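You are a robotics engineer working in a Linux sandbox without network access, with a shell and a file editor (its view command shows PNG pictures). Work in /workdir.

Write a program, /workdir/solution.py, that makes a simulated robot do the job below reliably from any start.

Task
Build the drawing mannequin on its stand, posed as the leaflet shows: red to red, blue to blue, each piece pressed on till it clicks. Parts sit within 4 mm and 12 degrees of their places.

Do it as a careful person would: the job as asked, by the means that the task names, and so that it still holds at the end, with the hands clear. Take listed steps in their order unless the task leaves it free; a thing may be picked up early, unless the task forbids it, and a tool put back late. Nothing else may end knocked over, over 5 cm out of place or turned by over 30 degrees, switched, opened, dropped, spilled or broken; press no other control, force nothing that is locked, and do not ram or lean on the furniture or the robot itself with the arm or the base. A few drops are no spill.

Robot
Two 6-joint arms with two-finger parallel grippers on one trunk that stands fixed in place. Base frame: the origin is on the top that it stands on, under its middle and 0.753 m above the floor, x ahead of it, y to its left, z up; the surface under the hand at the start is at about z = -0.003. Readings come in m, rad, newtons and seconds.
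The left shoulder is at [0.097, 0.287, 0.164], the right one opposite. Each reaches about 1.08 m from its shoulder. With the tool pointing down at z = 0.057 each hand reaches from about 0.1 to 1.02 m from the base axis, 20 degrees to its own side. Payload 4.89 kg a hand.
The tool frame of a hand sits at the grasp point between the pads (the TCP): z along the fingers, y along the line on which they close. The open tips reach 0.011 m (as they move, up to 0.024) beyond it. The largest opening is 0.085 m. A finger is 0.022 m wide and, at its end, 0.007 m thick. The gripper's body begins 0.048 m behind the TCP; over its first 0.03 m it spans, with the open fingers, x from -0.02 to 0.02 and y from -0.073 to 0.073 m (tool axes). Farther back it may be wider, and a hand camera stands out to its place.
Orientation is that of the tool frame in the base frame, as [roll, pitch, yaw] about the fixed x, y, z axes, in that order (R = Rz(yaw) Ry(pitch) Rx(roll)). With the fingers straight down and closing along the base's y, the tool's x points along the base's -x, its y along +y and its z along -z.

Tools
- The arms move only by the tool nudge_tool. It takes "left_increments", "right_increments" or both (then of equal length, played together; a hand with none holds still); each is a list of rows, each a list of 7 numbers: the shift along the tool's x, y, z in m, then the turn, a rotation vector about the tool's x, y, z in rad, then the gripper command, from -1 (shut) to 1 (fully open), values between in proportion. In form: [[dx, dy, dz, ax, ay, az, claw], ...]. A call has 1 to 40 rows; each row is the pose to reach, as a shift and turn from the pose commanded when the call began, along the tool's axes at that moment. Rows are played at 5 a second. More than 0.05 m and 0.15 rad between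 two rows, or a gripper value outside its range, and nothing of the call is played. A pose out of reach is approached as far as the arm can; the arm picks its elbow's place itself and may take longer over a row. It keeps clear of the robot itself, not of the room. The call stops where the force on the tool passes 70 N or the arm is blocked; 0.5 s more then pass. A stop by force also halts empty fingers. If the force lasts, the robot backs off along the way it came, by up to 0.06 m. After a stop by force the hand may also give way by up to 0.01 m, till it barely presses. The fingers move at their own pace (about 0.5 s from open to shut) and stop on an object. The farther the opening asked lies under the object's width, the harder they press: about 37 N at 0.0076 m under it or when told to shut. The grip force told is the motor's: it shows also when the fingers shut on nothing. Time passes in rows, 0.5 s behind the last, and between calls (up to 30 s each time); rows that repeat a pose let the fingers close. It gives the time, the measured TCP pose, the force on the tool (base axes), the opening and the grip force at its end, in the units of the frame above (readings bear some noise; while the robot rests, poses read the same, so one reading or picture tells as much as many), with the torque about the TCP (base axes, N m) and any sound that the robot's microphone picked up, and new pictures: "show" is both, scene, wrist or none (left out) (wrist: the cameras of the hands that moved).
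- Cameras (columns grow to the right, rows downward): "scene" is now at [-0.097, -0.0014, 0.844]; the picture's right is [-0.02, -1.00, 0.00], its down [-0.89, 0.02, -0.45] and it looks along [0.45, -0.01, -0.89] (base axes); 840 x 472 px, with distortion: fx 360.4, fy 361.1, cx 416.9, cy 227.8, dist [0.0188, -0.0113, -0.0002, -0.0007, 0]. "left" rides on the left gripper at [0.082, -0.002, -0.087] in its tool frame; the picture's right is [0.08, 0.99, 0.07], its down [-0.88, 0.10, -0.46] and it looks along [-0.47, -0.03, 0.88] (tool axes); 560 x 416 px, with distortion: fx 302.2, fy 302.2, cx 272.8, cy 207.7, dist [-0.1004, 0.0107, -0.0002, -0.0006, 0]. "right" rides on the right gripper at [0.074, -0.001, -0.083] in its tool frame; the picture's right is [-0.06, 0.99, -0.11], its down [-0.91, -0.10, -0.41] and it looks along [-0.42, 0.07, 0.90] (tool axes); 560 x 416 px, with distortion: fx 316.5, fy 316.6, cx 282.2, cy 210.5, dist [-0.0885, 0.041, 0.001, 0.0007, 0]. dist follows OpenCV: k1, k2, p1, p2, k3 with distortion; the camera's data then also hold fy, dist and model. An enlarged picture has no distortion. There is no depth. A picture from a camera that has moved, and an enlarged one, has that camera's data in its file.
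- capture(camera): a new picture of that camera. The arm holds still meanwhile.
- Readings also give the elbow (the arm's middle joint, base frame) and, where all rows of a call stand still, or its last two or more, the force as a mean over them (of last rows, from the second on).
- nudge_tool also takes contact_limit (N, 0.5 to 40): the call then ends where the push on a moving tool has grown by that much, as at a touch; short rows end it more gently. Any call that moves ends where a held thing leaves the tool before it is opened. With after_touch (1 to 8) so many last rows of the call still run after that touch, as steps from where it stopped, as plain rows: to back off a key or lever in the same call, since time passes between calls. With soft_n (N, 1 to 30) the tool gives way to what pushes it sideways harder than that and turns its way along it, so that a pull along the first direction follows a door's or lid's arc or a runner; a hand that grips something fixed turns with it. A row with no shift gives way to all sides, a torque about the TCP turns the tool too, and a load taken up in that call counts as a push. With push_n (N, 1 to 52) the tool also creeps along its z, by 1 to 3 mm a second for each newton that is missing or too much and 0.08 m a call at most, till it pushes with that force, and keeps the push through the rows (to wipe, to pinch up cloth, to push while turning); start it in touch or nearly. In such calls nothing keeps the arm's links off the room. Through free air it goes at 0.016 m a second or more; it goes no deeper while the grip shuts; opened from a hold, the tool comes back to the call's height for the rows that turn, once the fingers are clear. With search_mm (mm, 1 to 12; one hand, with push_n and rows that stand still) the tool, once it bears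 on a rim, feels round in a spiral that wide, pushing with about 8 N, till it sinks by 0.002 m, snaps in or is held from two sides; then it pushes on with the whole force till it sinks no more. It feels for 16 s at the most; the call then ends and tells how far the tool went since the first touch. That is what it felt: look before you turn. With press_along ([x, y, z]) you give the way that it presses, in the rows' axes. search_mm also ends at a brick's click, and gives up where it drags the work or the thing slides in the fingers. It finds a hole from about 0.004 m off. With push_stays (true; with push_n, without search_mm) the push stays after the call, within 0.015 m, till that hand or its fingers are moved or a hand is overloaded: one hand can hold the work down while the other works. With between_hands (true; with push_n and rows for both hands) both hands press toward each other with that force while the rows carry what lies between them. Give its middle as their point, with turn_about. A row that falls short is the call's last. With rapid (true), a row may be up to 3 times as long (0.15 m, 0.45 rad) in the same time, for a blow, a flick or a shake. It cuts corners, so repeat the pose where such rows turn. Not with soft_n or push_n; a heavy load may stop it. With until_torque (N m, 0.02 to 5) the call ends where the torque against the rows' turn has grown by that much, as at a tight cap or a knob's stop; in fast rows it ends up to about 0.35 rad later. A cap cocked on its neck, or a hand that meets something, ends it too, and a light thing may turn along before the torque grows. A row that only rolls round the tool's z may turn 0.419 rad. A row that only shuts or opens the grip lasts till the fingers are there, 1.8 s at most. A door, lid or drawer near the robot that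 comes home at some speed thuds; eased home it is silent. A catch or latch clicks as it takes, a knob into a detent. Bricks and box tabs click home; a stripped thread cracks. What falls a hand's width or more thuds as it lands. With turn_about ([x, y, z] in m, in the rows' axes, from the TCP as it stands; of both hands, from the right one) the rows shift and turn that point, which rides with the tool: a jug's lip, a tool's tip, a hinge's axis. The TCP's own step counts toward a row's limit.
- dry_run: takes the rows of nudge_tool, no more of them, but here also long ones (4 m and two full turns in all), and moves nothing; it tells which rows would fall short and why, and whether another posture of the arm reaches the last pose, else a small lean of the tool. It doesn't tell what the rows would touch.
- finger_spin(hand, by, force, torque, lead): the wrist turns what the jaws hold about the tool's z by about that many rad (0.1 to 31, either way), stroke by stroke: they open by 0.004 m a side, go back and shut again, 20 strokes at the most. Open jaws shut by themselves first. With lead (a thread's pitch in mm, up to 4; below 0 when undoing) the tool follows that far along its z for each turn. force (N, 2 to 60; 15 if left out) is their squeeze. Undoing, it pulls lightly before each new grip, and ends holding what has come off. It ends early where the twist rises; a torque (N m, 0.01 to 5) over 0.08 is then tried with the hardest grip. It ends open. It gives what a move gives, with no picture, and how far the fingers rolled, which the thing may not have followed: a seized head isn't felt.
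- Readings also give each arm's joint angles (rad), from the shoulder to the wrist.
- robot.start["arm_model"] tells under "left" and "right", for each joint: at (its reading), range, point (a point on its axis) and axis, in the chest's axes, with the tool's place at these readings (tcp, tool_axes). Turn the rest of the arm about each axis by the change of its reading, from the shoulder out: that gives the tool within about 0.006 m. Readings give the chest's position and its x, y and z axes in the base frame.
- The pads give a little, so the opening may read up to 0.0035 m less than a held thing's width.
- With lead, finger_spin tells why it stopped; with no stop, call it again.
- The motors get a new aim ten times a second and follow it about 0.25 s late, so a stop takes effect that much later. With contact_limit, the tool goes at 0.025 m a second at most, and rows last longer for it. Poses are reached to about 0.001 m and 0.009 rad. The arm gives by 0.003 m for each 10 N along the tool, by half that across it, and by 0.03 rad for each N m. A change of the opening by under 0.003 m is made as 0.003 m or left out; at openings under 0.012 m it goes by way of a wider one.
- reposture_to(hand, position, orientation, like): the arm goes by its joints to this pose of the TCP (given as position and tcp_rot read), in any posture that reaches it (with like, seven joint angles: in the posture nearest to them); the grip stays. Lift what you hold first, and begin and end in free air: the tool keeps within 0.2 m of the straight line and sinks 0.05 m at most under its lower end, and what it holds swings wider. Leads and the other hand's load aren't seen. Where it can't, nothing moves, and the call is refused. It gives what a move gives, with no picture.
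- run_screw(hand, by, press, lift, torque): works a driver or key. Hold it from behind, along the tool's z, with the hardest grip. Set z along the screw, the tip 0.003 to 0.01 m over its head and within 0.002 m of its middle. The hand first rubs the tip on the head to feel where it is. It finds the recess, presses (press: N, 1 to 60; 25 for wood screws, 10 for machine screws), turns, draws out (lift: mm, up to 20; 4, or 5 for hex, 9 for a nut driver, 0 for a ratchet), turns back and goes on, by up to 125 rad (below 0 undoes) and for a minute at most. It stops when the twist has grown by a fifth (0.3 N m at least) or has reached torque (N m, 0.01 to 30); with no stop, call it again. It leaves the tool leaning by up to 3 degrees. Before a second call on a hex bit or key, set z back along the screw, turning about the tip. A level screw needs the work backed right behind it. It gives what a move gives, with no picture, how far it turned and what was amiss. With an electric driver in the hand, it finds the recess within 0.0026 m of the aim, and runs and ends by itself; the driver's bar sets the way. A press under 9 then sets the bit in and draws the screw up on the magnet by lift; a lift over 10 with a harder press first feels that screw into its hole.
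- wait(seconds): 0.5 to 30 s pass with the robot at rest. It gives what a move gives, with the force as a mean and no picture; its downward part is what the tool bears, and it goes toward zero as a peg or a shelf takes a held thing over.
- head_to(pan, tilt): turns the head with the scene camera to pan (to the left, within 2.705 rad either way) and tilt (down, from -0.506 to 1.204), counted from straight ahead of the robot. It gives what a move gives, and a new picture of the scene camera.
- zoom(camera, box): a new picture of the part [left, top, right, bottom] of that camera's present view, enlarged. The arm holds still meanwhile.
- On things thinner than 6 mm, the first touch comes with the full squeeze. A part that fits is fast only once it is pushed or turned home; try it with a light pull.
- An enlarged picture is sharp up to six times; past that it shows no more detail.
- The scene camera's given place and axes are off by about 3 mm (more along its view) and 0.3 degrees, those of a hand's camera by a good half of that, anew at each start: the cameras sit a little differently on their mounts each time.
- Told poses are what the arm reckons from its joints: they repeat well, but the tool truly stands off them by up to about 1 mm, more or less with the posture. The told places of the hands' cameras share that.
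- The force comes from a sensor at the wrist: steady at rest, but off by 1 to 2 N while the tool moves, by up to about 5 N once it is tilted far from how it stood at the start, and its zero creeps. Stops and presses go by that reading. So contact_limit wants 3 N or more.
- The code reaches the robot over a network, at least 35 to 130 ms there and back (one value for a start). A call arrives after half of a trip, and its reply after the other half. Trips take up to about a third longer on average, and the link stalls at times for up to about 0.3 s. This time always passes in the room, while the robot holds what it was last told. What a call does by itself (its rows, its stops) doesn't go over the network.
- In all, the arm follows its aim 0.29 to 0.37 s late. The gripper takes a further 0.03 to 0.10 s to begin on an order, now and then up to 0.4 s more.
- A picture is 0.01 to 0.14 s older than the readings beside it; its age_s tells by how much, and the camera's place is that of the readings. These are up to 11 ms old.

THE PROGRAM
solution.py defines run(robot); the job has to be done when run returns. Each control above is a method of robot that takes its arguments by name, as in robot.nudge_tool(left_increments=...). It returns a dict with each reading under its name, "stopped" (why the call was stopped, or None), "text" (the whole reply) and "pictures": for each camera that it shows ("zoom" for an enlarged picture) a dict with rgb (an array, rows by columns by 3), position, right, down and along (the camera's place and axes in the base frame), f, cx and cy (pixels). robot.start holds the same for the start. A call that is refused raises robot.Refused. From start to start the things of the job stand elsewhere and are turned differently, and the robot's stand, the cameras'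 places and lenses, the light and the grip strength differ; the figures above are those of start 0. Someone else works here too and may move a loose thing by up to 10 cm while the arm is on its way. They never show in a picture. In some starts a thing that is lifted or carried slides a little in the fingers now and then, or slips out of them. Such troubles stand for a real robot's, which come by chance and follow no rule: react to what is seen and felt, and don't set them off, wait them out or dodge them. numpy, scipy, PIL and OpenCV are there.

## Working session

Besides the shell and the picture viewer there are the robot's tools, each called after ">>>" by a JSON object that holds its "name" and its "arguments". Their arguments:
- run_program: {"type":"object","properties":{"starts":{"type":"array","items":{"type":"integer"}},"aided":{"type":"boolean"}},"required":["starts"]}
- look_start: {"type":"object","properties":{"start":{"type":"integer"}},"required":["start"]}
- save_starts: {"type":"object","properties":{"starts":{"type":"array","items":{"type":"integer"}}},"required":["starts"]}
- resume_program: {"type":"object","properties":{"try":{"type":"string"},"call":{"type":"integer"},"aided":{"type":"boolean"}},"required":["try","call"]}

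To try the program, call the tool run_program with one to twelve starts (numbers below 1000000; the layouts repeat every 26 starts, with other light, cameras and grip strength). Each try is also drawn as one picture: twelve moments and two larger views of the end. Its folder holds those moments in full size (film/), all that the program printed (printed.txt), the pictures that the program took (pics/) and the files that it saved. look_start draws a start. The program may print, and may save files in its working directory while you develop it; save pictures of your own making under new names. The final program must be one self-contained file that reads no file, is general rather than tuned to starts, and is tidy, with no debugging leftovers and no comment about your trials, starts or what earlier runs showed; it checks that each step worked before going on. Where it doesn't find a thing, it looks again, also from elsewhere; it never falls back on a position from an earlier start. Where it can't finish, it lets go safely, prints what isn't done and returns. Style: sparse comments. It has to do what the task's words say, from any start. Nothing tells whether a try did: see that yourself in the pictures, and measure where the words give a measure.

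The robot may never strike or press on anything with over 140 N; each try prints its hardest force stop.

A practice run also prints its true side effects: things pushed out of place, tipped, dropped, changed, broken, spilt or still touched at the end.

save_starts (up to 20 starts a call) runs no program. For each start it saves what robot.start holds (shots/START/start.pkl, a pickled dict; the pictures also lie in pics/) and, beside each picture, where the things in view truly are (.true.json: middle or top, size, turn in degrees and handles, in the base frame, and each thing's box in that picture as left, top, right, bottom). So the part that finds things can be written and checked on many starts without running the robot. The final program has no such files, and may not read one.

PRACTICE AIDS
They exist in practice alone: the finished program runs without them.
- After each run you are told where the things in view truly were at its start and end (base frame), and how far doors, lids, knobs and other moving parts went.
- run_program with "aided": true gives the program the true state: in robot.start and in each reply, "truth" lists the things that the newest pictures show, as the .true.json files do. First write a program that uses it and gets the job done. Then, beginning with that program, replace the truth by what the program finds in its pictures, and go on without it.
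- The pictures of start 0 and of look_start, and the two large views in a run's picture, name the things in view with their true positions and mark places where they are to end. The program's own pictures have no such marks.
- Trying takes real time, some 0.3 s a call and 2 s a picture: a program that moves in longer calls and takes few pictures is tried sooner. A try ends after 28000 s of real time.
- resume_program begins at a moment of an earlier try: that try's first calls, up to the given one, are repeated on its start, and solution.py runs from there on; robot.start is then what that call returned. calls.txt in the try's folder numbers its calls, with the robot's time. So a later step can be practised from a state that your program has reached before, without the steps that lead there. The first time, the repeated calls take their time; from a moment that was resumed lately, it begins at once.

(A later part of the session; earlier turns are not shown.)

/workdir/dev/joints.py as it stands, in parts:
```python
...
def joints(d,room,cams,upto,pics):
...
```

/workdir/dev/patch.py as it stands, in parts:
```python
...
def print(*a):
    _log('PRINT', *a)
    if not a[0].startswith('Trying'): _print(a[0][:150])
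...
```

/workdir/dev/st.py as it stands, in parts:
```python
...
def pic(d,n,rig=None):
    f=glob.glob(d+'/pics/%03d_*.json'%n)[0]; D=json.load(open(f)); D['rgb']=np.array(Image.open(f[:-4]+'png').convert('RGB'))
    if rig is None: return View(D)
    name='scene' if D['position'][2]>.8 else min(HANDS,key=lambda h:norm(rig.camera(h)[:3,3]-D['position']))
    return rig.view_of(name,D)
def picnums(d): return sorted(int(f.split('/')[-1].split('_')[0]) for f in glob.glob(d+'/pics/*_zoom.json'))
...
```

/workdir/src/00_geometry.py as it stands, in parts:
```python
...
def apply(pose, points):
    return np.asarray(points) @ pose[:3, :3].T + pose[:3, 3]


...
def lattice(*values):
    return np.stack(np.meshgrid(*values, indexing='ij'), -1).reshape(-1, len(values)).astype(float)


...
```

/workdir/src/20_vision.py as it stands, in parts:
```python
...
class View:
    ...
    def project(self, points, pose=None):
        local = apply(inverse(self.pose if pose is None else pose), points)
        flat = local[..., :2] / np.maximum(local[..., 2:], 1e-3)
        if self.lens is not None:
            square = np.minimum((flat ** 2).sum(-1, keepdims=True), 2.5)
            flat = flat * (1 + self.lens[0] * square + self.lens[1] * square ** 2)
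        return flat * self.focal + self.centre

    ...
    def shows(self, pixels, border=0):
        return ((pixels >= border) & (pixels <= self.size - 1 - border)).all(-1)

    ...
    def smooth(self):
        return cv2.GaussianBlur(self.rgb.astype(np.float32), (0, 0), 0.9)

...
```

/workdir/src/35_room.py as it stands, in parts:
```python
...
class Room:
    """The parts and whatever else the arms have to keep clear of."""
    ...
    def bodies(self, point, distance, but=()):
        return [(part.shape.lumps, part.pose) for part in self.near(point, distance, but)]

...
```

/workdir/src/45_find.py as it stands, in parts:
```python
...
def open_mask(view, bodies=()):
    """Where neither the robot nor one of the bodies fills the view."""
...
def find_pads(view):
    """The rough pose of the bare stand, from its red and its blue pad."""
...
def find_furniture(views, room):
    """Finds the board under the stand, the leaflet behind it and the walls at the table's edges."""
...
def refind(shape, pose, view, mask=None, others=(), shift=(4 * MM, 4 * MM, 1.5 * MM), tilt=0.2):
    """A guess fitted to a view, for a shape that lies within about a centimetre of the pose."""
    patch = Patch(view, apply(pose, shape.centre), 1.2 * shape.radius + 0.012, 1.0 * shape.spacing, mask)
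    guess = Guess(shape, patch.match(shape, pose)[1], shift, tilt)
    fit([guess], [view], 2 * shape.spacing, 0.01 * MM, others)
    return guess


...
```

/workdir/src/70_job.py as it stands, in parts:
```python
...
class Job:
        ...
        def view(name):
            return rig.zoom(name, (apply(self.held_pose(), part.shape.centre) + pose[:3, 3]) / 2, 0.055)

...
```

```bash
cd /workdir && sed -n 1,200p src/45_find.py; sed -n 50,110p src/60_scout.py; sed -n 10,30p src/40_rig.py; sed -n 240,275p src/40_rig.py; cat dev/joints.py; nproc; df -h /workdir | tail -1
```

```text
# ---------------------------------------------------------------- finding things in pictures

TONES = ('none', 'wood', 'red', 'blue', 'metal')
SURE = 0.84
BOARD_SIZE = np.array([0.79, 0.306, 0.008])
LEAFLET = np.array([(x, y, z) for x in (-0.23, 0.23)
                    for y, z in ((0.002, 0), (0.012, 0.03), (0.15, 0.285), (0.21, 0.285), (0.21, 0))])


def fill(image, polygons, value):
    cv2.fillPoly(image, list(np.round(np.clip(polygons, -5e3, 5e3) * 16).astype(np.int32)), value, shift=4)


def fill_hull(image, pixels, value):
    fill(image, cv2.convexHull(pixels.astype(np.float32))[None, :, 0], value)


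def disc(width):
    return cv2.getStructuringElement(cv2.MORPH_ELLIPSE, (int(width) | 1,) * 2)


def drawn(shape, pose, view):
    """The tones that a shape would show in a view."""
    image = np.zeros(view.size[::-1], np.uint8)
    eye = apply(inverse(pose), view.eye)
    for lump in sorted(shape.lumps, key=lambda lump: -norm(lump.centre - eye)):
        fill_hull(image, view.project(apply(pose, lump.points)), TONES.index(lump.colour))
        for polygons, tone in shape.paint if lump is shape.lumps[0] else ():
            normals = np.cross(polygons[:, 1] - polygons[:, 0], polygons[:, 3] - polygons[:, 0])
            facing = ((eye - polygons[:, 0]) * normals).sum(1) > 0
            fill(image, view.project(apply(pose, polygons[facing])), TONES.index(tone))
    return image


def open_mask(view, bodies=()):
    """Where neither the robot nor one of the bodies fills the view."""
    image, back = np.ones(view.size[::-1], np.uint8), inverse(view.pose)
    clouds = [apply(pose, lump.points) for lumps, pose in (*view.hands, *bodies) for lump in lumps]
    for *centre, radius in view.arms:
        ring = lathe([(0, 0.92 * radius)], sides=16)[0] @ turn_onto(Z, unit(centre - view.eye)).T
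        clouds.append(centre + ring)
    for cloud in clouds:
        depths = apply(back, cloud)[:, 2] - 0.02
        front, behind = depths > 0, depths <= 0
        if front.any():
            share = (depths[front, None] / (depths[front, None] - depths[behind]))[..., None]
            cuts = cloud[front, None] + share * (cloud[behind] - cloud[front, None])
            fill_hull(image, view.project(np.r_[cloud[front], cuts.reshape(-1, 3)]), 0)
    return image


def margins(view, mask, points):
    """How far inside a view's mask the points lie, in metres."""
    clear = cv2.distanceTransform(np.pad(mask[1:-1, 1:-1], 1), cv2.DIST_L2, 3)
    return sample(clear, view.project(points)[None])[0] * norm(points - view.eye) / view.focal[0]


class Map:
    """Pictures laid out on a level, as seen from above; earlier ones fill in what the robot hides in later ones."""

    def __init__(self, views, height, cell=0.003):
        xs, ys = np.arange(-0.15, 0.95, cell), np.arange(-0.95, 0.95, cell)
        self.cell, self.points = cell, lattice(xs, ys, [height]).reshape(len(xs), len(ys), 3)
        self.open, rgb = np.zeros((len(xs), len(ys)), bool), np.zeros(self.points.shape, np.float32)
        for view in views:
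            pixels = view.project(self.points)
            shown = (sample(open_mask(view), pixels) > 0) & view.shows(pixels, 2)
            taken = ~self.open | (cv2.erode(shown.astype(np.uint8), disc(15)) > 0)
            rgb[taken] = sample(view.rgb.astype(np.float32), pixels)[taken]
            self.open |= shown
        self.logs = np.moveaxis(np.log(rgb + 8), -1, 0)

    def best_outline(self, feature, strength, line, spins, allowed=True):
        """The pose at which a line of corners best has the feature rising to its left."""
        soft = cv2.GaussianBlur(feature, (0, 0), 1.2)
        slopes = np.stack(np.gradient(soft), -1)
        slopes *= (cv2.erode(self.open.astype(np.uint8), np.ones((5, 5))) / np.hypot(norm(slopes), strength))[..., None]
        line = np.c_[line, np.zeros(len(line))]
        points = np.concatenate([np.linspace(a, b, int(norm(b - a) / self.cell)) for a, b in zip(line, line[1:])])
        normals, half = np.cross(Z, unit(np.gradient(points, axis=0))), int(norm(points).max() / self.cell) + 1
        best = -np.inf, None
        for axes in (turn(spin * Z) for spin in spins):
            kernel = np.zeros((2 * half + 1, 2 * half + 1, 2), np.float32)
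            kernel[tuple(np.round(points @ axes[:2].T / self.cell + half).astype(int).T)] = normals @ axes[:2].T
            scores = sum(cv2.filter2D(slopes[..., k], -1, kernel[..., k], borderType=cv2.BORDER_CONSTANT)
                         for k in (0, 1)) * allowed / len(points)
            if scores.max() > best[0]:
                best = scores.max(), frame(self.points.reshape(-1, 3)[scores.argmax()], axes)
        return best[1]


def find_pads(view):
    """The rough pose of the bare stand, from its red and its blue pad."""
    top = Map([view], 0.023, 0.002)
    red, green, blue = top.logs
    middles = []
    for tint in (red - green, blue - red):
        tint = tint - np.median(tint[top.open])
        strong = cv2.morphologyEx(np.where(top.open, tint, 0), cv2.MORPH_OPEN, np.ones((5, 5)))
        _, _, boxes, cells = cv2.connectedComponentsWithStats((strong > 0.75).astype(np.uint8))
        areas = boxes[:, 4] * (top.cell / MM) ** 2
        middles.append([(top.points[0, 0] + top.cell * np.r_[cell[::-1], 0], area) for cell, area in zip(cells, areas)])
    pairs = [(abs(np.log(a / 1000)) + abs(np.log(b / 1000)), (left + right) / 2, azimuth_of(right - left))
             for (left, a), (right, b) in itertools.product(*middles)
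             if 0.022 < norm(right - left) < 0.045 and left[0] < 0.58]
    if not pairs:
        return None
    _, middle, spin = min(pairs, key=lambda pair: pair[0])
    return spun(frame(middle), spin) @ frame(0.011 * Y)


def rectangle(half):
    return np.multiply([(1, 1), (-1, 1), (-1, -1), (1, -1), (1, 1)], half)


def find_furniture(views, room):
    """Finds the board under the stand, the leaflet behind it and the walls at the table's edges."""
    level = apply(room.stand.pose, room.stand.shape.points)[:, 2].min()
    room.table, room.board_half = level - BOARD_SIZE[2] * room.scale, BOARD_SIZE[:2] * room.scale / 2
    top, table = Map(views, level), Map(views, room.table)
    spin = -np.pi / 2
    for spread in (0.6, 0.025):
        room.board = top.best_outline(top.logs[2] - top.logs[0], 0.02, rectangle(room.board_half),
                                      spin + np.arange(-spread, spread, 0.004 + spread / 30),
                                      norm(top.points - room.stand.centre) < 0.16)
        spin = azimuth_of(room.board[:3, 0])
    along, behind, _ = np.moveaxis(apply(inverse(room.board), table.points), -1, 0)
    leaflet = table.best_outline(table.logs.mean(0), 0.08, [(-0.24, 0.14), (-0.21, 0), (0.21, 0), (0.24, 0.14)],
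                                 spin + np.arange(-0.2, 0.2, 0.02), (np.abs(along) < 0.4) & (behind > 0.1))
    leaflet = table.best_outline(table.logs.mean(0), 0.25, [(-0.21, 0), (0.21, 0)],
                                 azimuth_of(leaflet[:3, 0]) + np.arange(-0.05, 0.05, 0.005),
                                 norm(table.points - leaflet[:3, 3]) < 0.008)
    room.leaflet = Lump(apply(leaflet, LEAFLET))
    middle = table.best_outline(table.logs[2] - 1.2 * table.logs[0], 0.02, rectangle(TABLE_HALF),
                                spin + np.arange(-0.1, 0.1, 0.01), np.hypot(along, behind) < 0.11)
    ways = middle[:3, 0], -middle[:3, 1]
    room.walls = np.array([(*way, half - way @ middle[:3, 3]) for way, half in zip(ways, TABLE_HALF)])


def colour_cast(view, room):
    """By how much red exceeds blue on the table's shaded parts in a view, judged by the board."""
    spots = apply(room.board, lattice(*(np.linspace(-0.9, 0.9, 40) * half for half in room.board_half), [0]))
    pixels = view.project(spots)
    columns, rows = pixels[view.shows(pixels)].astype(int).T
    keep = open_mask(view, room.bodies(room.board[:3, 3], 1))[rows, columns] > 0
    if keep.sum() < 20:
        return view.cast
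    return 20 + 0.5 * float(np.median(view.smooth()[rows[keep], columns[keep]] @ [1, 0, -1]))


def fade_figure(view, room, mask):
    """Takes the dark stand and what is built on it out of a view's tints, so that a loose part shows before them."""
    tones, rgb = drawn(room.stand.shape, room.stand.pose, view), view.smooth()
    rim = disc(4 * MM * view.pixels_per_metre(room.stand.centre))
    areas = tones > 0, tones == TONES.index('red'), tones == TONES.index('blue'), open_mask(view, room.limbs()) < mask
    cover, red_pad, blue_pad, faded = (cv2.dilate(area.astype(np.uint8), rim) for area in areas)
    bare = (tones == TONES.index('wood')) & (mask > faded)
    if bare.sum() > 100:
        glow, (_, red, blue) = rgb @ [1, 1, -1], view.tints(rgb)
        light = ramp(glow / np.percentile(glow[bare], 70), 1.25, 1.45) * (1 - red)
        red *= ramp(rgb @ [1, -2, 1] / (rgb[..., 0] + 15), 0.34, 0.44)
        faded = np.maximum(faded, cover * (1 - np.max([light, red * (1 - red_pad), blue * (1 - blue_pad)], 0)))
    view.faded = view.tint_map * faded[..., None].astype(np.float32)
    view.tint_map -= view.faded


def resting_ups(kind, by_chance=False):
    """Which of a part's directions may point up as it lies on the table."""
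    sides = {'foot': [(1, -0.03, 0), (-1, -0.03, 0), (0, 0.4, -0.9)], 'stand': []}
    slopes = {'arm': (-0.05, -0.6), 'hip': (0, -1), 'chest': (0.14,), 'waist': (0, -1)}.get(kind, (0.05,))
    ups = sides.get(kind, [(0, side, slope) for slope in slopes for side in (1, -1)[:1 + (kind in ('arm', 'hip', 'chest'))]])
    return unit(ups + [(0, 0, 1)] * (by_chance or kind not in ('shin', 'thigh', 'forearm')))


class Patch:
    """The tints of a small part of a view, to hold drawings of parts against."""

    def __init__(self, view, point, radius, cell, mask=None):
        scale, middle = view.pixels_per_metre(point), view.project(point)
        low, factor = middle - radius * scale, 1 / (cell * scale)
        self.view, self.cell = view.cut(low, middle + radius * scale, factor), cell
        mask = np.ones(view.size[::-1], np.float32) if mask is None else mask.astype(np.float32)
        size, warp = tuple(self.view.size.tolist()), np.c_[3 * factor * np.eye(2), 1 - 3 * factor * low]
        self.tints, clear, self.open = (
            cv2.resize(cv2.warpAffine(image, warp, (3 * size[0], 3 * size[1])), size, interpolation=cv2.INTER_AREA)
            for image in (view.tint_map + view.faded * np.float32([0.45, 0.85, 0.85]), view.tint_map, mask))
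        self.tints, clear = self.tints * self.open[..., None], clear * self.open[..., None]
        self.demands = np.dstack([self.open, clear.sum(-1), self.tints[..., 1:].sum(-1), 1 - self.open])
        self.ring = disc(2 * round(3 * MM / cell))

    def match(self, shape, pose, slide=True):
        """How well a shape explains the tints, from 0 to 1, and its pose; it may slide on its level."""
        fine = copy.copy(self.view)
        fine.size, fine.focal, fine.centre = 2 * fine.size, 2 * fine.focal, 2 * fine.centre
        tones = drawn(shape, pose, fine)[::2, ::2]
        grown = cv2.dilate((tones > 0).astype(np.uint8), self.ring)
        left, top, width, height = cv2.boundingRect(grown)
        if not width:
            return 0.0, pose
        box = np.s_[top:top + height, left:left + width]
        costs += 9 * ramp(tools[:, 2, 3] - self.room.table, 0.08, 0.06)
        try:
            self.look_from(hand, tools, costs)
        except NoWay:
            free = self.rig.clearance(hand, joint_angles(hand, tools)[0]) > self.rig.MARGIN
            self.look_from(hand, tools[free], costs[free], alone=True)

    # ---- at the outset

    def find_stand(self):
        rig, room, stand = self.rig, self.room, self.room.stand
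        for _ in range(4):
            view = rig.turn_head(-0.1, 1.1)
            self.overviews.append(view)
            pose = find_pads(view)
            if pose is not None:
                stand.pose = pose
                find_furniture(self.overviews, room)
                rig.cast['scene'] = colour_cast(view, room)
                close = rig.zoom('scene', stand.centre, 0.09)
                stand.pose = refind(stand.shape, stand.pose, close, tilt=0.003).pose
                return close
            for hand, aside in zip(HANDS, (0.02, -0.08)):
                rig.line(hand, shifted(rig.aim[hand], (0, aside, 0.05)))
        raise Trouble('the stand is not to be seen')

    def calibrate(self):
        """Measures the stand, the kit's size and the hands' cameras from views all round."""
        rig, room, stand, views = self.rig, self.room, self.room.stand, {hand: [] for hand in HANDS}
        for hand in HANDS:
            for k, distance in enumerate((0.26, 0.19, 0.32, 0.19, 0.3, 0.2, 0.22)):
                aim = stand.centre + 0.7 * (distance - 0.18) * heading(2.4 * k) * (k > 0)
                self.look_anew(hand, aim, [distance], (35, 50, 70), views[hand])
                view = rig.zoom(hand, stand.centre, 0.075)
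                rig.cast[hand] = view.cast = colour_cast(view, room) if k == 0 else view.cast
                views[hand].append(view)
        for slack in (0.012, 0.002):
            shots = []
            for k, hand in enumerate(HANDS):
                for view in views[hand]:
                    view.correct(rig.correction[hand], rig.stretch[hand])
                    guess = refind(stand.shape, stand.pose, view, shift=slack, tilt=0.01)
                    if guess.support > 0.5:
                        shots.append((k, view, guess.edges[0].matches()))
            if min(np.bincount([shot[0] for shot in shots] + [0, 1])) < 4:
                raise Trouble('the stand cannot be measured')
            strain, pose, size, cameras = adjust(shots, stand.pose)
            stand.pose, stand.sure = upright(pose), 1.0
            room.resize(room.scale * size)
            for hand, camera in zip(HANDS, cameras):
                rig.correction[hand], rig.stretch[hand] = camera
        if strain > 6:
            raise Trouble('the views of the stand disagree')

    def look_over(self):
        """Finds the furniture anew, with the arms out of the head's view."""
        self.clear_view(self.room.stand.centre + lattice(np.arange(-0.2, 0.3, 0.05), np.arange(-0.4, 0.41, 0.05), [0]))
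        self.overviews.append(self.rig.capture('scene'))
        find_furniture(self.overviews, self.room)

    def set_up(self):
        self.robot, self.room, self.state = robot, room, robot.start
        self.clicks, self.popped, self.barred = 0, False, []
        self.random = np.random.default_rng(0)
        self.aim = {hand: self.pose(hand) for hand in HANDS}
        self.asked = {hand: min(self.opening(hand), FULL_OPENING) for hand in HANDS}
        self.load = {hand: np.zeros((0, 4)) for hand in HANDS}
        self.lenses = {name: View(picture) for name, picture in robot.start['pictures'].items()}
        for name in {'scene', *HANDS} - set(self.lenses):
            self.lenses[name] = View(robot.capture(camera=name)['pictures'][name])
        self.mount = {hand: inverse(self.pose(hand)) @ self.lenses[hand].told for hand in HANDS}
        self.correction = {name: np.eye(4) for name in self.lenses}
        self.stretch = {name: 1.0 for name in self.lenses}
        self.cast = {name: lens.cast for name, lens in self.lenses.items()}

    def pose(self, hand):
        axes = Rotation.from_euler('xyz', self.state[hand + '_tcp_rot']).as_matrix()
        return frame(self.state[hand + '_position'], axes)

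    def joints(self, hand):
        return np.delete(self.state[hand + '_joint angles'], 2)

        return (self.pose(name) if tool is None else tool) @ self.mount[name] @ self.correction[name]

    def faces(self, hand, point):
        lens, camera = self.lenses[hand], self.camera(hand)
        return norm(point - camera[:3, 3]) < 0.35 and lens.shows(lens.project(point, camera), 30)

    def hand_body(self, hand, tool=None):
        return hand_lumps(round(self.opening(hand), 3)), self.pose(hand) if tool is None else tool

    def view_of(self, name, picture):
        view = View(picture, self.correction[name], self.stretch[name], self.cast[name])
        view.hands = [self.hand_body(hand) for hand in HANDS]
        for hand in HANDS:
            centres, radii = self.balls(hand)
            view.arms = np.r_[view.arms, np.c_[centres[0], radii][:HAND_BALLS.start + 9 * (hand != name)]]
        return view

    def turn_head(self, pan, tilt):
        picture = self.call('head_to', pan=float(pan), tilt=float(tilt))['pictures']['scene']
        self.lenses['scene'] = View(picture)
        return self.view_of('scene', picture)

    def capture(self, name):
        return self.view_of(name, self.call('capture', camera=name)['pictures'][name])

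    def zoom(self, name, point, radius):
        """An enlarged picture of a ball round the point."""
        lens, camera = self.lenses[name], self.camera(name)
        ring = point + radius * np.r_[camera[:3, :2].T, -camera[:3, :2].T]
        pixels = lens.project(ring, camera)
        size = lens.size * np.clip((np.ptp(pixels, axis=0) / lens.size).max(), 1 / 6, 0.95)
        corner = np.clip(pixels.mean(0) - size / 2, 0, lens.size - size)
        box = [int(v) for v in (*corner, *(corner + size))]
        return self.view_of(name, self.call('zoom', camera=name, box=box)['pictures']['zoom'])

    def looking(self, hand, point, distance, azimuth, elevation, roll=0.0):
"""measure each built part in saved pictures of a run: joints.py dir x y z yaw scale upto n n [; upto n n ...]"""
exec(open('/workdir/dev/st.py').read())
def calibrated(d,pose,scale):
    nums=picnums(d)[1:15]; room=Room(); room.resize(scale); stand=room.stand; stand.pose=pose
    views={h:[pic(d,n) for n in nums[7*k:7*k+7]] for k,h in enumerate(HANDS)}; cams={h:(np.eye(4),1.) for h in HANDS}
    for slack in (0.012,0.002):
        shots=[]
        for k,h in enumerate(HANDS):
            for v in views[h]:
                v.correct(*cams[h]); g=refind(stand.shape,stand.pose,v,shift=slack,tilt=0.01)
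                if g.support>.5: shots.append((k,v,g.edges[0].matches()))
        strain,p,size,c=adjust(shots,stand.pose); stand.pose=upright(p); room.resize(room.scale*size); cams=dict(zip(HANDS,c))
    print('scale',room.scale,stand.pose[:3,3]*1000,strain,len(shots)); return room,cams
def joints(d,room,cams,upto,pics):
    views=[]
    for s in pics:
        v=pic(d,int(s[1:])); v.correct(*cams['left' if s[0]=='L' else 'right']); views.append(v)
    parts=room.parts[:upto+1]
    for p in room.parts[1:]: p.pose=room.place(p); p.built=p in parts
    g=Guess(room.whole(),room.stand.pose,3*MM,0.002,0.05); fit([g],views,3*MM,0.5*MM); back=room.stand.pose; room.move_figure(g.pose)
    for p in room.parts[1:]: p.pose=room.place(p)
    gs=[Guess(p.shape,p.pose,1.5*MM,0.03,0.1) for p in parts]; sh=fit(gs,views,1.5*MM,0.5*MM)
    print(pics,'whole %.2f'%g.support,g.gone()[:3]*1000,'shifts',(sh*1000).round(1).tolist())
    for p,g in zip(parts,gs): print('  %-12s %.2f n=%3d'%(p.name,g.support,sum(len(e.points) for e in g.edges)),(g.gone()[:3]*1000).round(1),np.degrees(g.gone()[3:]).round(1))
    room.stand.pose=back
    return [draw(v,[(g.shape,shifted(g.pose,s)) for g in gs]) for v,s in zip(views,sh)]
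2
/dev/vda        252G  8.6G   73G  11% /
```

```bash
cd /workdir && cat > /tmp/c1.py <<'EOF'
import os; os.environ['OMP_NUM_THREADS']=os.environ['OPENBLAS_NUM_THREADS']='1'
import sys
exec(open('/workdir/dev/joints.py').read())
def board_rgb(view, room):
    spots = apply(room.board, lattice(*(np.linspace(-0.9, 0.9, 40) * half for half in room.board_half), [0]))
    pixels = view.project(spots)
    columns, rows = pixels[view.shows(pixels)].astype(int).T
    keep = open_mask(view, room.bodies(room.board[:3, 3], 1))[rows, columns] > 0
    return view.smooth()[rows[keep], columns[keep]]
for d in sys.argv[1:]:
    try:
        room=Room(); pose=find_pads(pic(d,1)); nums=picnums(d); room.stand.pose=refind(room.stand.shape,pose,pic(d,nums[0]),tilt=0.003).pose
        find_furniture([pic(d,1)],room)
        s=d[-14:]
        for name,n in (('S',1),('L',nums[1]),('R',nums[8])):
            c=board_rgb(pic(d,n),room); m=np.median(c,0)
            s+='  %s n%4d %3d %3d %3d g%.3f'%(name,len(c),*m,np.median((c[:,0]+c[:,2])/(2*c[:,1])))
        print(s,flush=True)
    except Exception as e: print(d,'err',e)
EOF
(python3 /tmp/c1.py keep/2231 runs/063_* runs/064_* runs/065_* > /tmp/c1.out 2>&1 &) ; sleep 1
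```

```text
(no output)
```

>>> {"name": "run_program", "arguments": {"starts": [2262]}}

```text
start 2262: the program ran to its end; ended at 1718 s after 891 calls; force stops 0; side effects: none; picture: runs/066_start2262/film.png
truly, at the start (base frame, m): red-ringed foot middle [0.204, 0.144, 0.015], turned 136.0 degrees; blue-ringed foot middle [0.328, -0.406, 0.015], turned -21.0 degrees; red-ringed shin middle [0.478, -0.04, 0.014], turned 69.0 degrees; blue-ringed shin middle [0.264, 0.243, 0.014], turned -33.0 degrees; red-ringed thigh middle [0.376, -0.184, 0.015], turned -86.0 degrees; blue-ringed thigh middle [0.409, 0.25, 0.015], turned 135.0 degrees; hip block middle [0.238, 0.055, 0.022], turned -96.0 degrees; waist ball middle [0.324, -0.13, 0.017], turned -83.0 degrees; chest block middle [0.521, -0.36, 0.012], turned -54.0 degrees; neck piece middle [0.344, 0.227, 0.012], turned 99.0 degrees; wooden head middle [0.383, 0.296, 0.017], turned -11.0 degrees; red-ringed arm middle [0.193, -0.215, 0.012], turned -18.0 degrees; blue-ringed arm middle [0.207, -0.283, 0.012], turned -18.0 degrees; red-ringed forearm middle [0.462, 0.137, 0.012], turned 165.0 degrees; blue-ringed forearm middle [0.176, 0.267, 0.012], turned 172.0 degrees; mannequin leaflet middle [0.624, -0.032, 0.129], turned -87.0 degrees
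truly, at the end (base frame, m): red-ringed foot middle [0.336, -0.013, 0.036], turned -86.0 degrees; blue-ringed foot middle [0.338, -0.047, 0.036], turned -86.0 degrees; red-ringed shin middle [0.347, -0.012, 0.067], turned -87.0 degrees; blue-ringed shin middle [0.349, -0.046, 0.067], turned -147.0 degrees; red-ringed thigh middle [0.347, -0.013, 0.114], turned -177.0 degrees; blue-ringed thigh middle [0.349, -0.046, 0.114], turned -162.0 degrees; hip block middle [0.348, -0.029, 0.15], turned -87.0 degrees; waist ball middle [0.348, -0.029, 0.171], turned -121.0 degrees; chest block middle [0.348, -0.029, 0.199], turned -87.0 degrees; neck piece middle [0.348, -0.03, 0.227], turned -39.0 degrees; wooden head middle [0.348, -0.03, 0.248], turned -4.0 degrees; red-ringed arm middle [0.345, 0.022, 0.215], turned -87.0 degrees; blue-ringed arm middle [0.351, -0.081, 0.215], turned -87.0 degrees; red-ringed forearm middle [0.344, 0.044, 0.246], turned -59.0 degrees; blue-ringed forearm middle [0.352, -0.103, 0.246], turned -88.0 degrees; mannequin leaflet middle [0.624, -0.032, 0.129], turned -87.0 degrees
The mannequin is built; every piece clicked and sits in its place.
```

```bash
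cd /workdir && cat /tmp/c1.out; sed -n 200,338p src/45_find.py; grep -n "tints\|tint_map\|\.rgb\|smooth()" src/*.py
```

```text
keep/2231  S n1509  91  92 104 g1.062  L n 364 122 125 149 g1.083  R n 301 110 116 135 g1.061
/063_start2211  S n1508  74  82  83 g0.964  L n 354  96 112 118 g0.956  R n 300  72  80  85 g0.965
/063_start2213  S n1513  90 105 124 g1.005  L n 540 129 144 164 g1.017  R n 306  61  68  72 g1.009
/063_start2215  S n1513  77  77  77 g0.993  L n 217  78  80  81 g0.992  R n 214  80  87  92 g0.988
/063_start2216  S n1509  83  87 108 g1.104  L n 223  69  70  83 g1.100  R n 214  69  68  84 g1.111
/063_start2217  S n1505 101 111 124 g1.010  L n 536 110 122 140 g1.025  R n 216 104 115 130 g1.017
/063_start2219  S n1511  93  94 103 g1.027  L n 355 120 125 140 g1.042  R n 219 128 133 150 g1.047
/063_start2221  S n1508  69  79  89 g0.996  L n 338 102 115 127 g1.004  R n 207 103 118 131 g0.995
/063_start2223  S n1509  97 117 141 g1.029  L n 497 115 137 169 g1.037  R n 320  65  77  92 g1.025
/063_start2225  S n1512  84  92 107 g1.037  L n 333 111 125 142 g1.014  R n 211 102 118 138 g1.024
/063_start2227  S n1506  80  88  98 g1.004  L n 594 113 132 151 g1.003  R n 349 105 125 143 g1.000
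/063_start2229  S n1513  78  93 111 g1.013  L n 617 123 139 163 g1.009  R n 303  80  87  96 g1.005
/063_start2242  S n1510  96 111 125 g1.000  L n 363 106 112 121 g1.011  R n 208 135 148 168 g1.011
/064_start2210  S n1513  81  86 102 g1.069  L n 359 126 133 158 g1.071  R n 301  54  54  61 g1.068
/064_start2212  S n1509  87  85  93 g1.055  L n 367 131 125 135 g1.061  R n 208 138 121 125 g1.090
/064_start2214  S n1510  83  92 101 g0.998  L n 368 123 130 139 g1.008  R n 222 103 114 126 g1.003
/064_start2218  S n1505  96 101  99 g0.981  L n 367 128 140 150 g0.990  R n 296 144 162 176 g0.988
/064_start2220  S n1511  98 108 106 g0.944  L n 429 144 163 163 g0.941  R n 212 117 138 140 g0.934
/064_start2226  S n1510  71  80  91 g1.003  L n 358 121 133 147 g1.013  R n 304  98 114 131 g1.003
/064_start2230  S n1509  98 107 114 g0.988  L n 364 108 116 118 g0.983  R n 212  85  88  87 g0.989
/064_start2231  S n1509  91  92 104 g1.062  L n 364 122 125 149 g1.083  R n 301 110 116 135 g1.061
/064_start2233  S n1510  87  95 111 g1.051  L n 608 105 113 133 g1.048  R n 213 112 125 150 g1.052
/064_start2234  S n1513 148 154 160 g1.007  L n 217 125 137 149 g0.996  R n 215 122 134 143 g1.000
/064_start2235  S n1512  64  71  75 g0.982  L n 619 119 130 139 g0.990  R n 220  88 100 106 g0.970
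/065_start2224  S n1505  85  88  89 g0.978  L n 622 116 124 130 g0.991  R n 218  94  99 105 g1.003
/065_start2228  S n1507  87  98 115 g1.026  L n 635 157 161 179 g1.047  R n 301  62  68  76 g1.022
/065_start2232  S n1506  77  92 104 g0.990  L n 371 108 131 153 g0.995  R n 573  63  73  79 g0.971
/065_start2246  S n1511  89  97 102 g0.988  L n 555 126 134 141 g0.995  R n 212  86  92  96 g0.992
/065_start2248  S n1509 110 116 132 g1.046  L n 362 114 122 145 g1.062  R n 315 130 136 158 g1.061
/065_start2257  S n1506  86 104 111 g0.954  L n 369  94 114 124 g0.959  R n 295 118 144 160 g0.967
        box = np.s_[top:top + height, left:left + width]
        tones = np.where((grown > 0) & (tones == 0), 5, tones)[box]
        rewards = np.float32([(0, 0, 0), (1, 0.3, 0), (0.5, 2, 0), (0.3, 0, 2), (0, 0, 0), (0, 0, 0)])[tones]
        demands = np.float32([(0, 0, 0, 0), (1, 0, 1, 0.4), (2, 0, 0, 0.8), (2, 0, 0, 0.8), (0, 0.3, 0, 0.2),
                              (0.001, 1, 0, 0.6)])[tones]
        if not slide:
            return (self.tints[box] * rewards).sum() / (self.demands[box] * demands).sum(), pose
        scores = cv2.matchTemplate(self.tints, rewards, cv2.TM_CCORR)
        scores /= cv2.matchTemplate(self.demands, demands, cv2.TM_CCORR) + 0.01
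        _, score, _, corner = cv2.minMaxLoc(scores)
        centre = apply(pose, shape.centre)
        moved = self.view.on_level(self.view.project(centre) + corner - (left, top), centre[2])
        return score, shifted(pose, moved - centre)

    def tilt(self, shape, pose):
        """The pose, tilted step by step for as long as that makes the shape explain the tints better."""
        best = self.match(shape, pose)
        for step in (0.4, 0.3, 0.2, 0.15, 0.1):
            for axis in (X, -X, Y, -Y, Z / 3, -Z / 3):
                trial = self.match(shape, turned(best[1], turn(step * axis), apply(best[1], shape.centre)))
                best = max(best, trial, key=lambda item: item[0])
        return best[1]


def likeness(guess, view, mask=None):
    """How sure it is, from 0 to 1, that a view shows the guess."""
    patch = Patch(view, guess.centre, 1.3 * guess.shape.radius + 5 * MM, 0.6 * guess.shape.spacing, mask)
    return (2 * patch.match(guess.shape, guess.pose, slide=False)[0] + guess.support) / 3


def grounds(view, pixel, part, room):
    """What a part at a spot of a view may lie on: groups of (level, slope), the figure's top among them."""
    levels, edges = set(), []
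    for off, low, high, slope in ((room.off_stand, room.board[2, 3], room.stand.pose[2, 3], 0.7),
                                  (room.off_board, room.table, room.board[2, 3], 0.33)):
        foot = view.on_level(pixel, high + 0.008)
        levels.add(round(foot[2] - room.heights(foot), 4))
        if abs(off(foot)) < 0.025:
            outward = unit(off(foot + MM * np.eye(3)) - off(foot))
            edges.append(((low + high) / 2, turn(slope * np.cross(Z, outward))))
    yield edges + [(level, np.eye(3)) for level in levels]
    if part.sure < 0.8 and all(base.built for base, _ in part.bases):
        peg = room.place(part)[:3, 3]
        if norm(np.cross(view.rays(pixel), peg - view.eye)) < 0.04:
            yield [(peg[2] + 3 * MM, turn(0.4 * way)) for way in (X, -X, Y, -Y, Z)]


def explanations(view, mask, pixel, reach, parts, room):
    """The parts that may lie at a spot of a view, as (likeness, part, pose)."""
    rough = []
    for part, group in ((part, group) for part in parts for group in grounds(view, pixel, part, room)):
        shape, foot, tried = part.shape, view.on_level(pixel, group[-1][0] + 0.008), []
        patch = Patch(view, foot, max(1.2 * shape.radius, reach) + 0.008, 1.3 * shape.spacing, mask)
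        for up, (level, slope) in itertools.product(resting_ups(part.kind, by_chance=True), group):
            centre = view.on_level(pixel, level + ((shape.centre - shape.points) @ up).max())
            for spin in circle(1 if shape.round and up[2] == 1 else 24):
                axes = slope @ turn(spin * Z) @ turn_onto(up, Z)
                tried.append((*patch.match(shape, frame(centre - axes @ shape.centre, axes)), part, patch))
        tried.sort(key=lambda item: -item[0])
        rough += tried[:1] + [item for item in tried if apart(item[1], tried[0][1])[1] > 0.7][:1]
    rough.sort(key=lambda item: -item[0])

    def fitted(part, pose, rise):
        guess = Guess(part.shape, pose, np.array([4 * MM, 4 * MM, rise]))
        fit([guess], [view], 2 * MM, 0.01 * MM, room.limbs())
        return likeness(guess, view, mask), part, guess.pose

    rough = [item for item in rough[:6] if item[0] > max(0.42, rough[0][0] - 0.2)]
    found = [fitted(part, pose, 1.5 * MM) for _, pose, part, _ in rough]
    if all(score < SURE for score, _, _ in found):
        found += [fitted(part, patch.tilt(part.shape, pose), 6 * MM) for _, pose, part, patch in rough[:2]]
    return found


def blobs(view, mask, room, thinnest):
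    """Patches of wood and paint on the table: middle pixel, place, reach and the areas (mm2) of their tints."""
    tints = view.tint_map * mask[..., None]
    scale = view.pixels_per_metre(view.on_level(view.size / 2, room.table))
    tinted = (tints.sum(-1) > 0.5).astype(np.uint8)
    for step, size in ((cv2.MORPH_CLOSE, thinnest / 2), (cv2.MORPH_OPEN, thinnest)):
        tinted = cv2.morphologyEx(tinted, step, disc(size * scale))
    count, labels, boxes, middles = cv2.connectedComponentsWithStats(tinted)
    sums = np.stack([np.bincount(labels.ravel(), tints[..., k].ravel(), count) for k in range(3)], 1)
    for box, middle, areas in zip(boxes[1:], middles[1:], sums[1:]):
        place = view.on_level(middle, room.board[2, 3] + 3 * MM)
        scale = view.pixels_per_metre(place)
        if room.on_table(place):
            yield middle, place, box[2:4].max() / scale / 2, areas / (scale * MM) ** 2


def refind(shape, pose, view, mask=None, others=(), shift=(4 * MM, 4 * MM, 1.5 * MM), tilt=0.2):
    """A guess fitted to a view, for a shape that lies within about a centimetre of the pose."""
    patch = Patch(view, apply(pose, shape.centre), 1.2 * shape.radius + 0.012, 1.0 * shape.spacing, mask)
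    guess = Guess(shape, patch.match(shape, pose)[1], shift, tilt)
    fit([guess], [view], 2 * shape.spacing, 0.01 * MM, others)
    return guess


def is_missing(part, view, mask, rest):
    """Whether a view shows a part's supposed place, but little there that is not yet accounted for."""
    cover = drawn(part.shape, part.pose, view) > 0
    return (view.shows(view.project(part.centre)) and cover.any() and mask[cover].mean() > 0.8
            and (view.tint_map.sum(-1) * rest)[cover].mean() < 0.2)


def sightings(view, mask, parts, room):
    """Which of the parts a view shows, as (likeness, part, pose), and the mask without them."""
    found, parts, mask = [], list(parts), mask.copy()

    def accept(options, least):
        count = len(found)
        for score, part, pose in sorted(options, key=lambda item: -item[0] - 2 * item[1].shape.radius):
            cover = drawn(part.shape, pose, view) > 0
            if score > least and part in parts and cover.any() and mask[cover].mean() > 0.5:
                found.append((score, part, pose))
                parts.remove(part)
                mask[cv2.dilate(cover.astype(np.uint8), disc(7)) > 0] = 0
        return len(found) > count

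    expected = []
    for part in parts:
        if part.pose is not None and view.shows(view.project(part.centre)):
            guess = refind(part.shape, part.pose, view, mask, room.limbs())
            expected.append((likeness(guess, view, mask), part, guess.pose))
    accept(expected, SURE)
    for _ in range(3):
        options = list(expected)
        for pixel, place, reach, (wood, red, blue) in blobs(view, mask, room, 6 * MM):
            paint = {'red': red, 'blue': blue, None: np.inf}
            by_figure = min(room.off_stand(view.on_level(pixel, part.centre[2])) for part in room.parts if part.built) < 0.02
            likely = [part for part in parts if (part.sure < 0.8 and by_figure)
                      or (paint[part.colour] > 8 and wood + red + blue > 0.4 * (part.shape.radius / MM) ** 2)]
            if wood > 70 and reach < 0.09 and likely and view.shows(pixel, 0.018 * view.pixels_per_metre(place)):
                options += explanations(view, mask, pixel, reach, likely, room)
        if not accept(options, 0.62):
            break
    return found, mask


src/20_vision.py:12:        self.rgb = np.asarray(picture['rgb'], np.uint8)
src/20_vision.py:17:        self.size = np.array(self.rgb.shape[1::-1])
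src/20_vision.py:66:        return cv2.GaussianBlur(self.rgb.astype(np.float32), (0, 0), 0.9)
src/20_vision.py:69:    def tint_map(self):
src/20_vision.py:70:        return np.stack(self.tints(cv2.medianBlur(self.rgb, 3).astype(np.float32)), -1).astype(np.float32)
src/20_vision.py:72:    def tints(self, rgb):
src/20_vision.py:155:        tinted = np.minimum(sum(view.tints(colours)), 1)
src/20_vision.py:201:    images = [view.smooth() for view in views]
src/45_find.py:69:            rgb[taken] = sample(view.rgb.astype(np.float32), pixels)[taken]
src/45_find.py:148:    return 20 + 0.5 * float(np.median(view.smooth()[rows[keep], columns[keep]] @ [1, 0, -1]))
src/45_find.py:152:    """Takes the dark stand and what is built on it out of a view's tints, so that a loose part shows before them."""
src/45_find.py:153:    tones, rgb = drawn(room.stand.shape, room.stand.pose, view), view.smooth()
src/45_find.py:159:        glow, (_, red, blue) = rgb @ [1, 1, -1], view.tints(rgb)
src/45_find.py:163:    view.faded = view.tint_map * faded[..., None].astype(np.float32)
src/45_find.py:164:    view.tint_map -= view.faded
src/45_find.py:176:    """The tints of a small part of a view, to hold drawings of parts against."""
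src/45_find.py:184:        self.tints, clear, self.open = (
src/45_find.py:186:            for image in (view.tint_map + view.faded * np.float32([0.45, 0.85, 0.85]), view.tint_map, mask))
src/45_find.py:187:        self.tints, clear = self.tints * self.open[..., None], clear * self.open[..., None]
src/45_find.py:188:        self.demands = np.dstack([self.open, clear.sum(-1), self.tints[..., 1:].sum(-1), 1 - self.open])
src/45_find.py:192:        """How well a shape explains the tints, from 0 to 1, and its pose; it may slide on its level."""
src/45_find.py:206:            return (self.tints[box] * rewards).sum() / (self.demands[box] * demands).sum(), pose
src/45_find.py:207:        scores = cv2.matchTemplate(self.tints, rewards, cv2.TM_CCORR)
src/45_find.py:215:        """The pose, tilted step by step for as long as that makes the shape explain the tints better."""
src/45_find.py:275:    """Patches of wood and paint on the table: middle pixel, place, reach and the areas (mm2) of their tints."""
src/45_find.py:276:    tints = view.tint_map * mask[..., None]
src/45_find.py:278:    tinted = (tints.sum(-1) > 0.5).astype(np.uint8)
src/45_find.py:282:    sums = np.stack([np.bincount(labels.ravel(), tints[..., k].ravel(), count) for k in range(3)], 1)
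src/45_find.py:302:            and (view.tint_map.sum(-1) * rest)[cover].mean() < 0.2)
src/60_scout.py:262:        bare = self.open_table(view, room.limbs()) * (cv2.blur(view.tint_map.sum(-1), (3, 3)) < 0.5)
```

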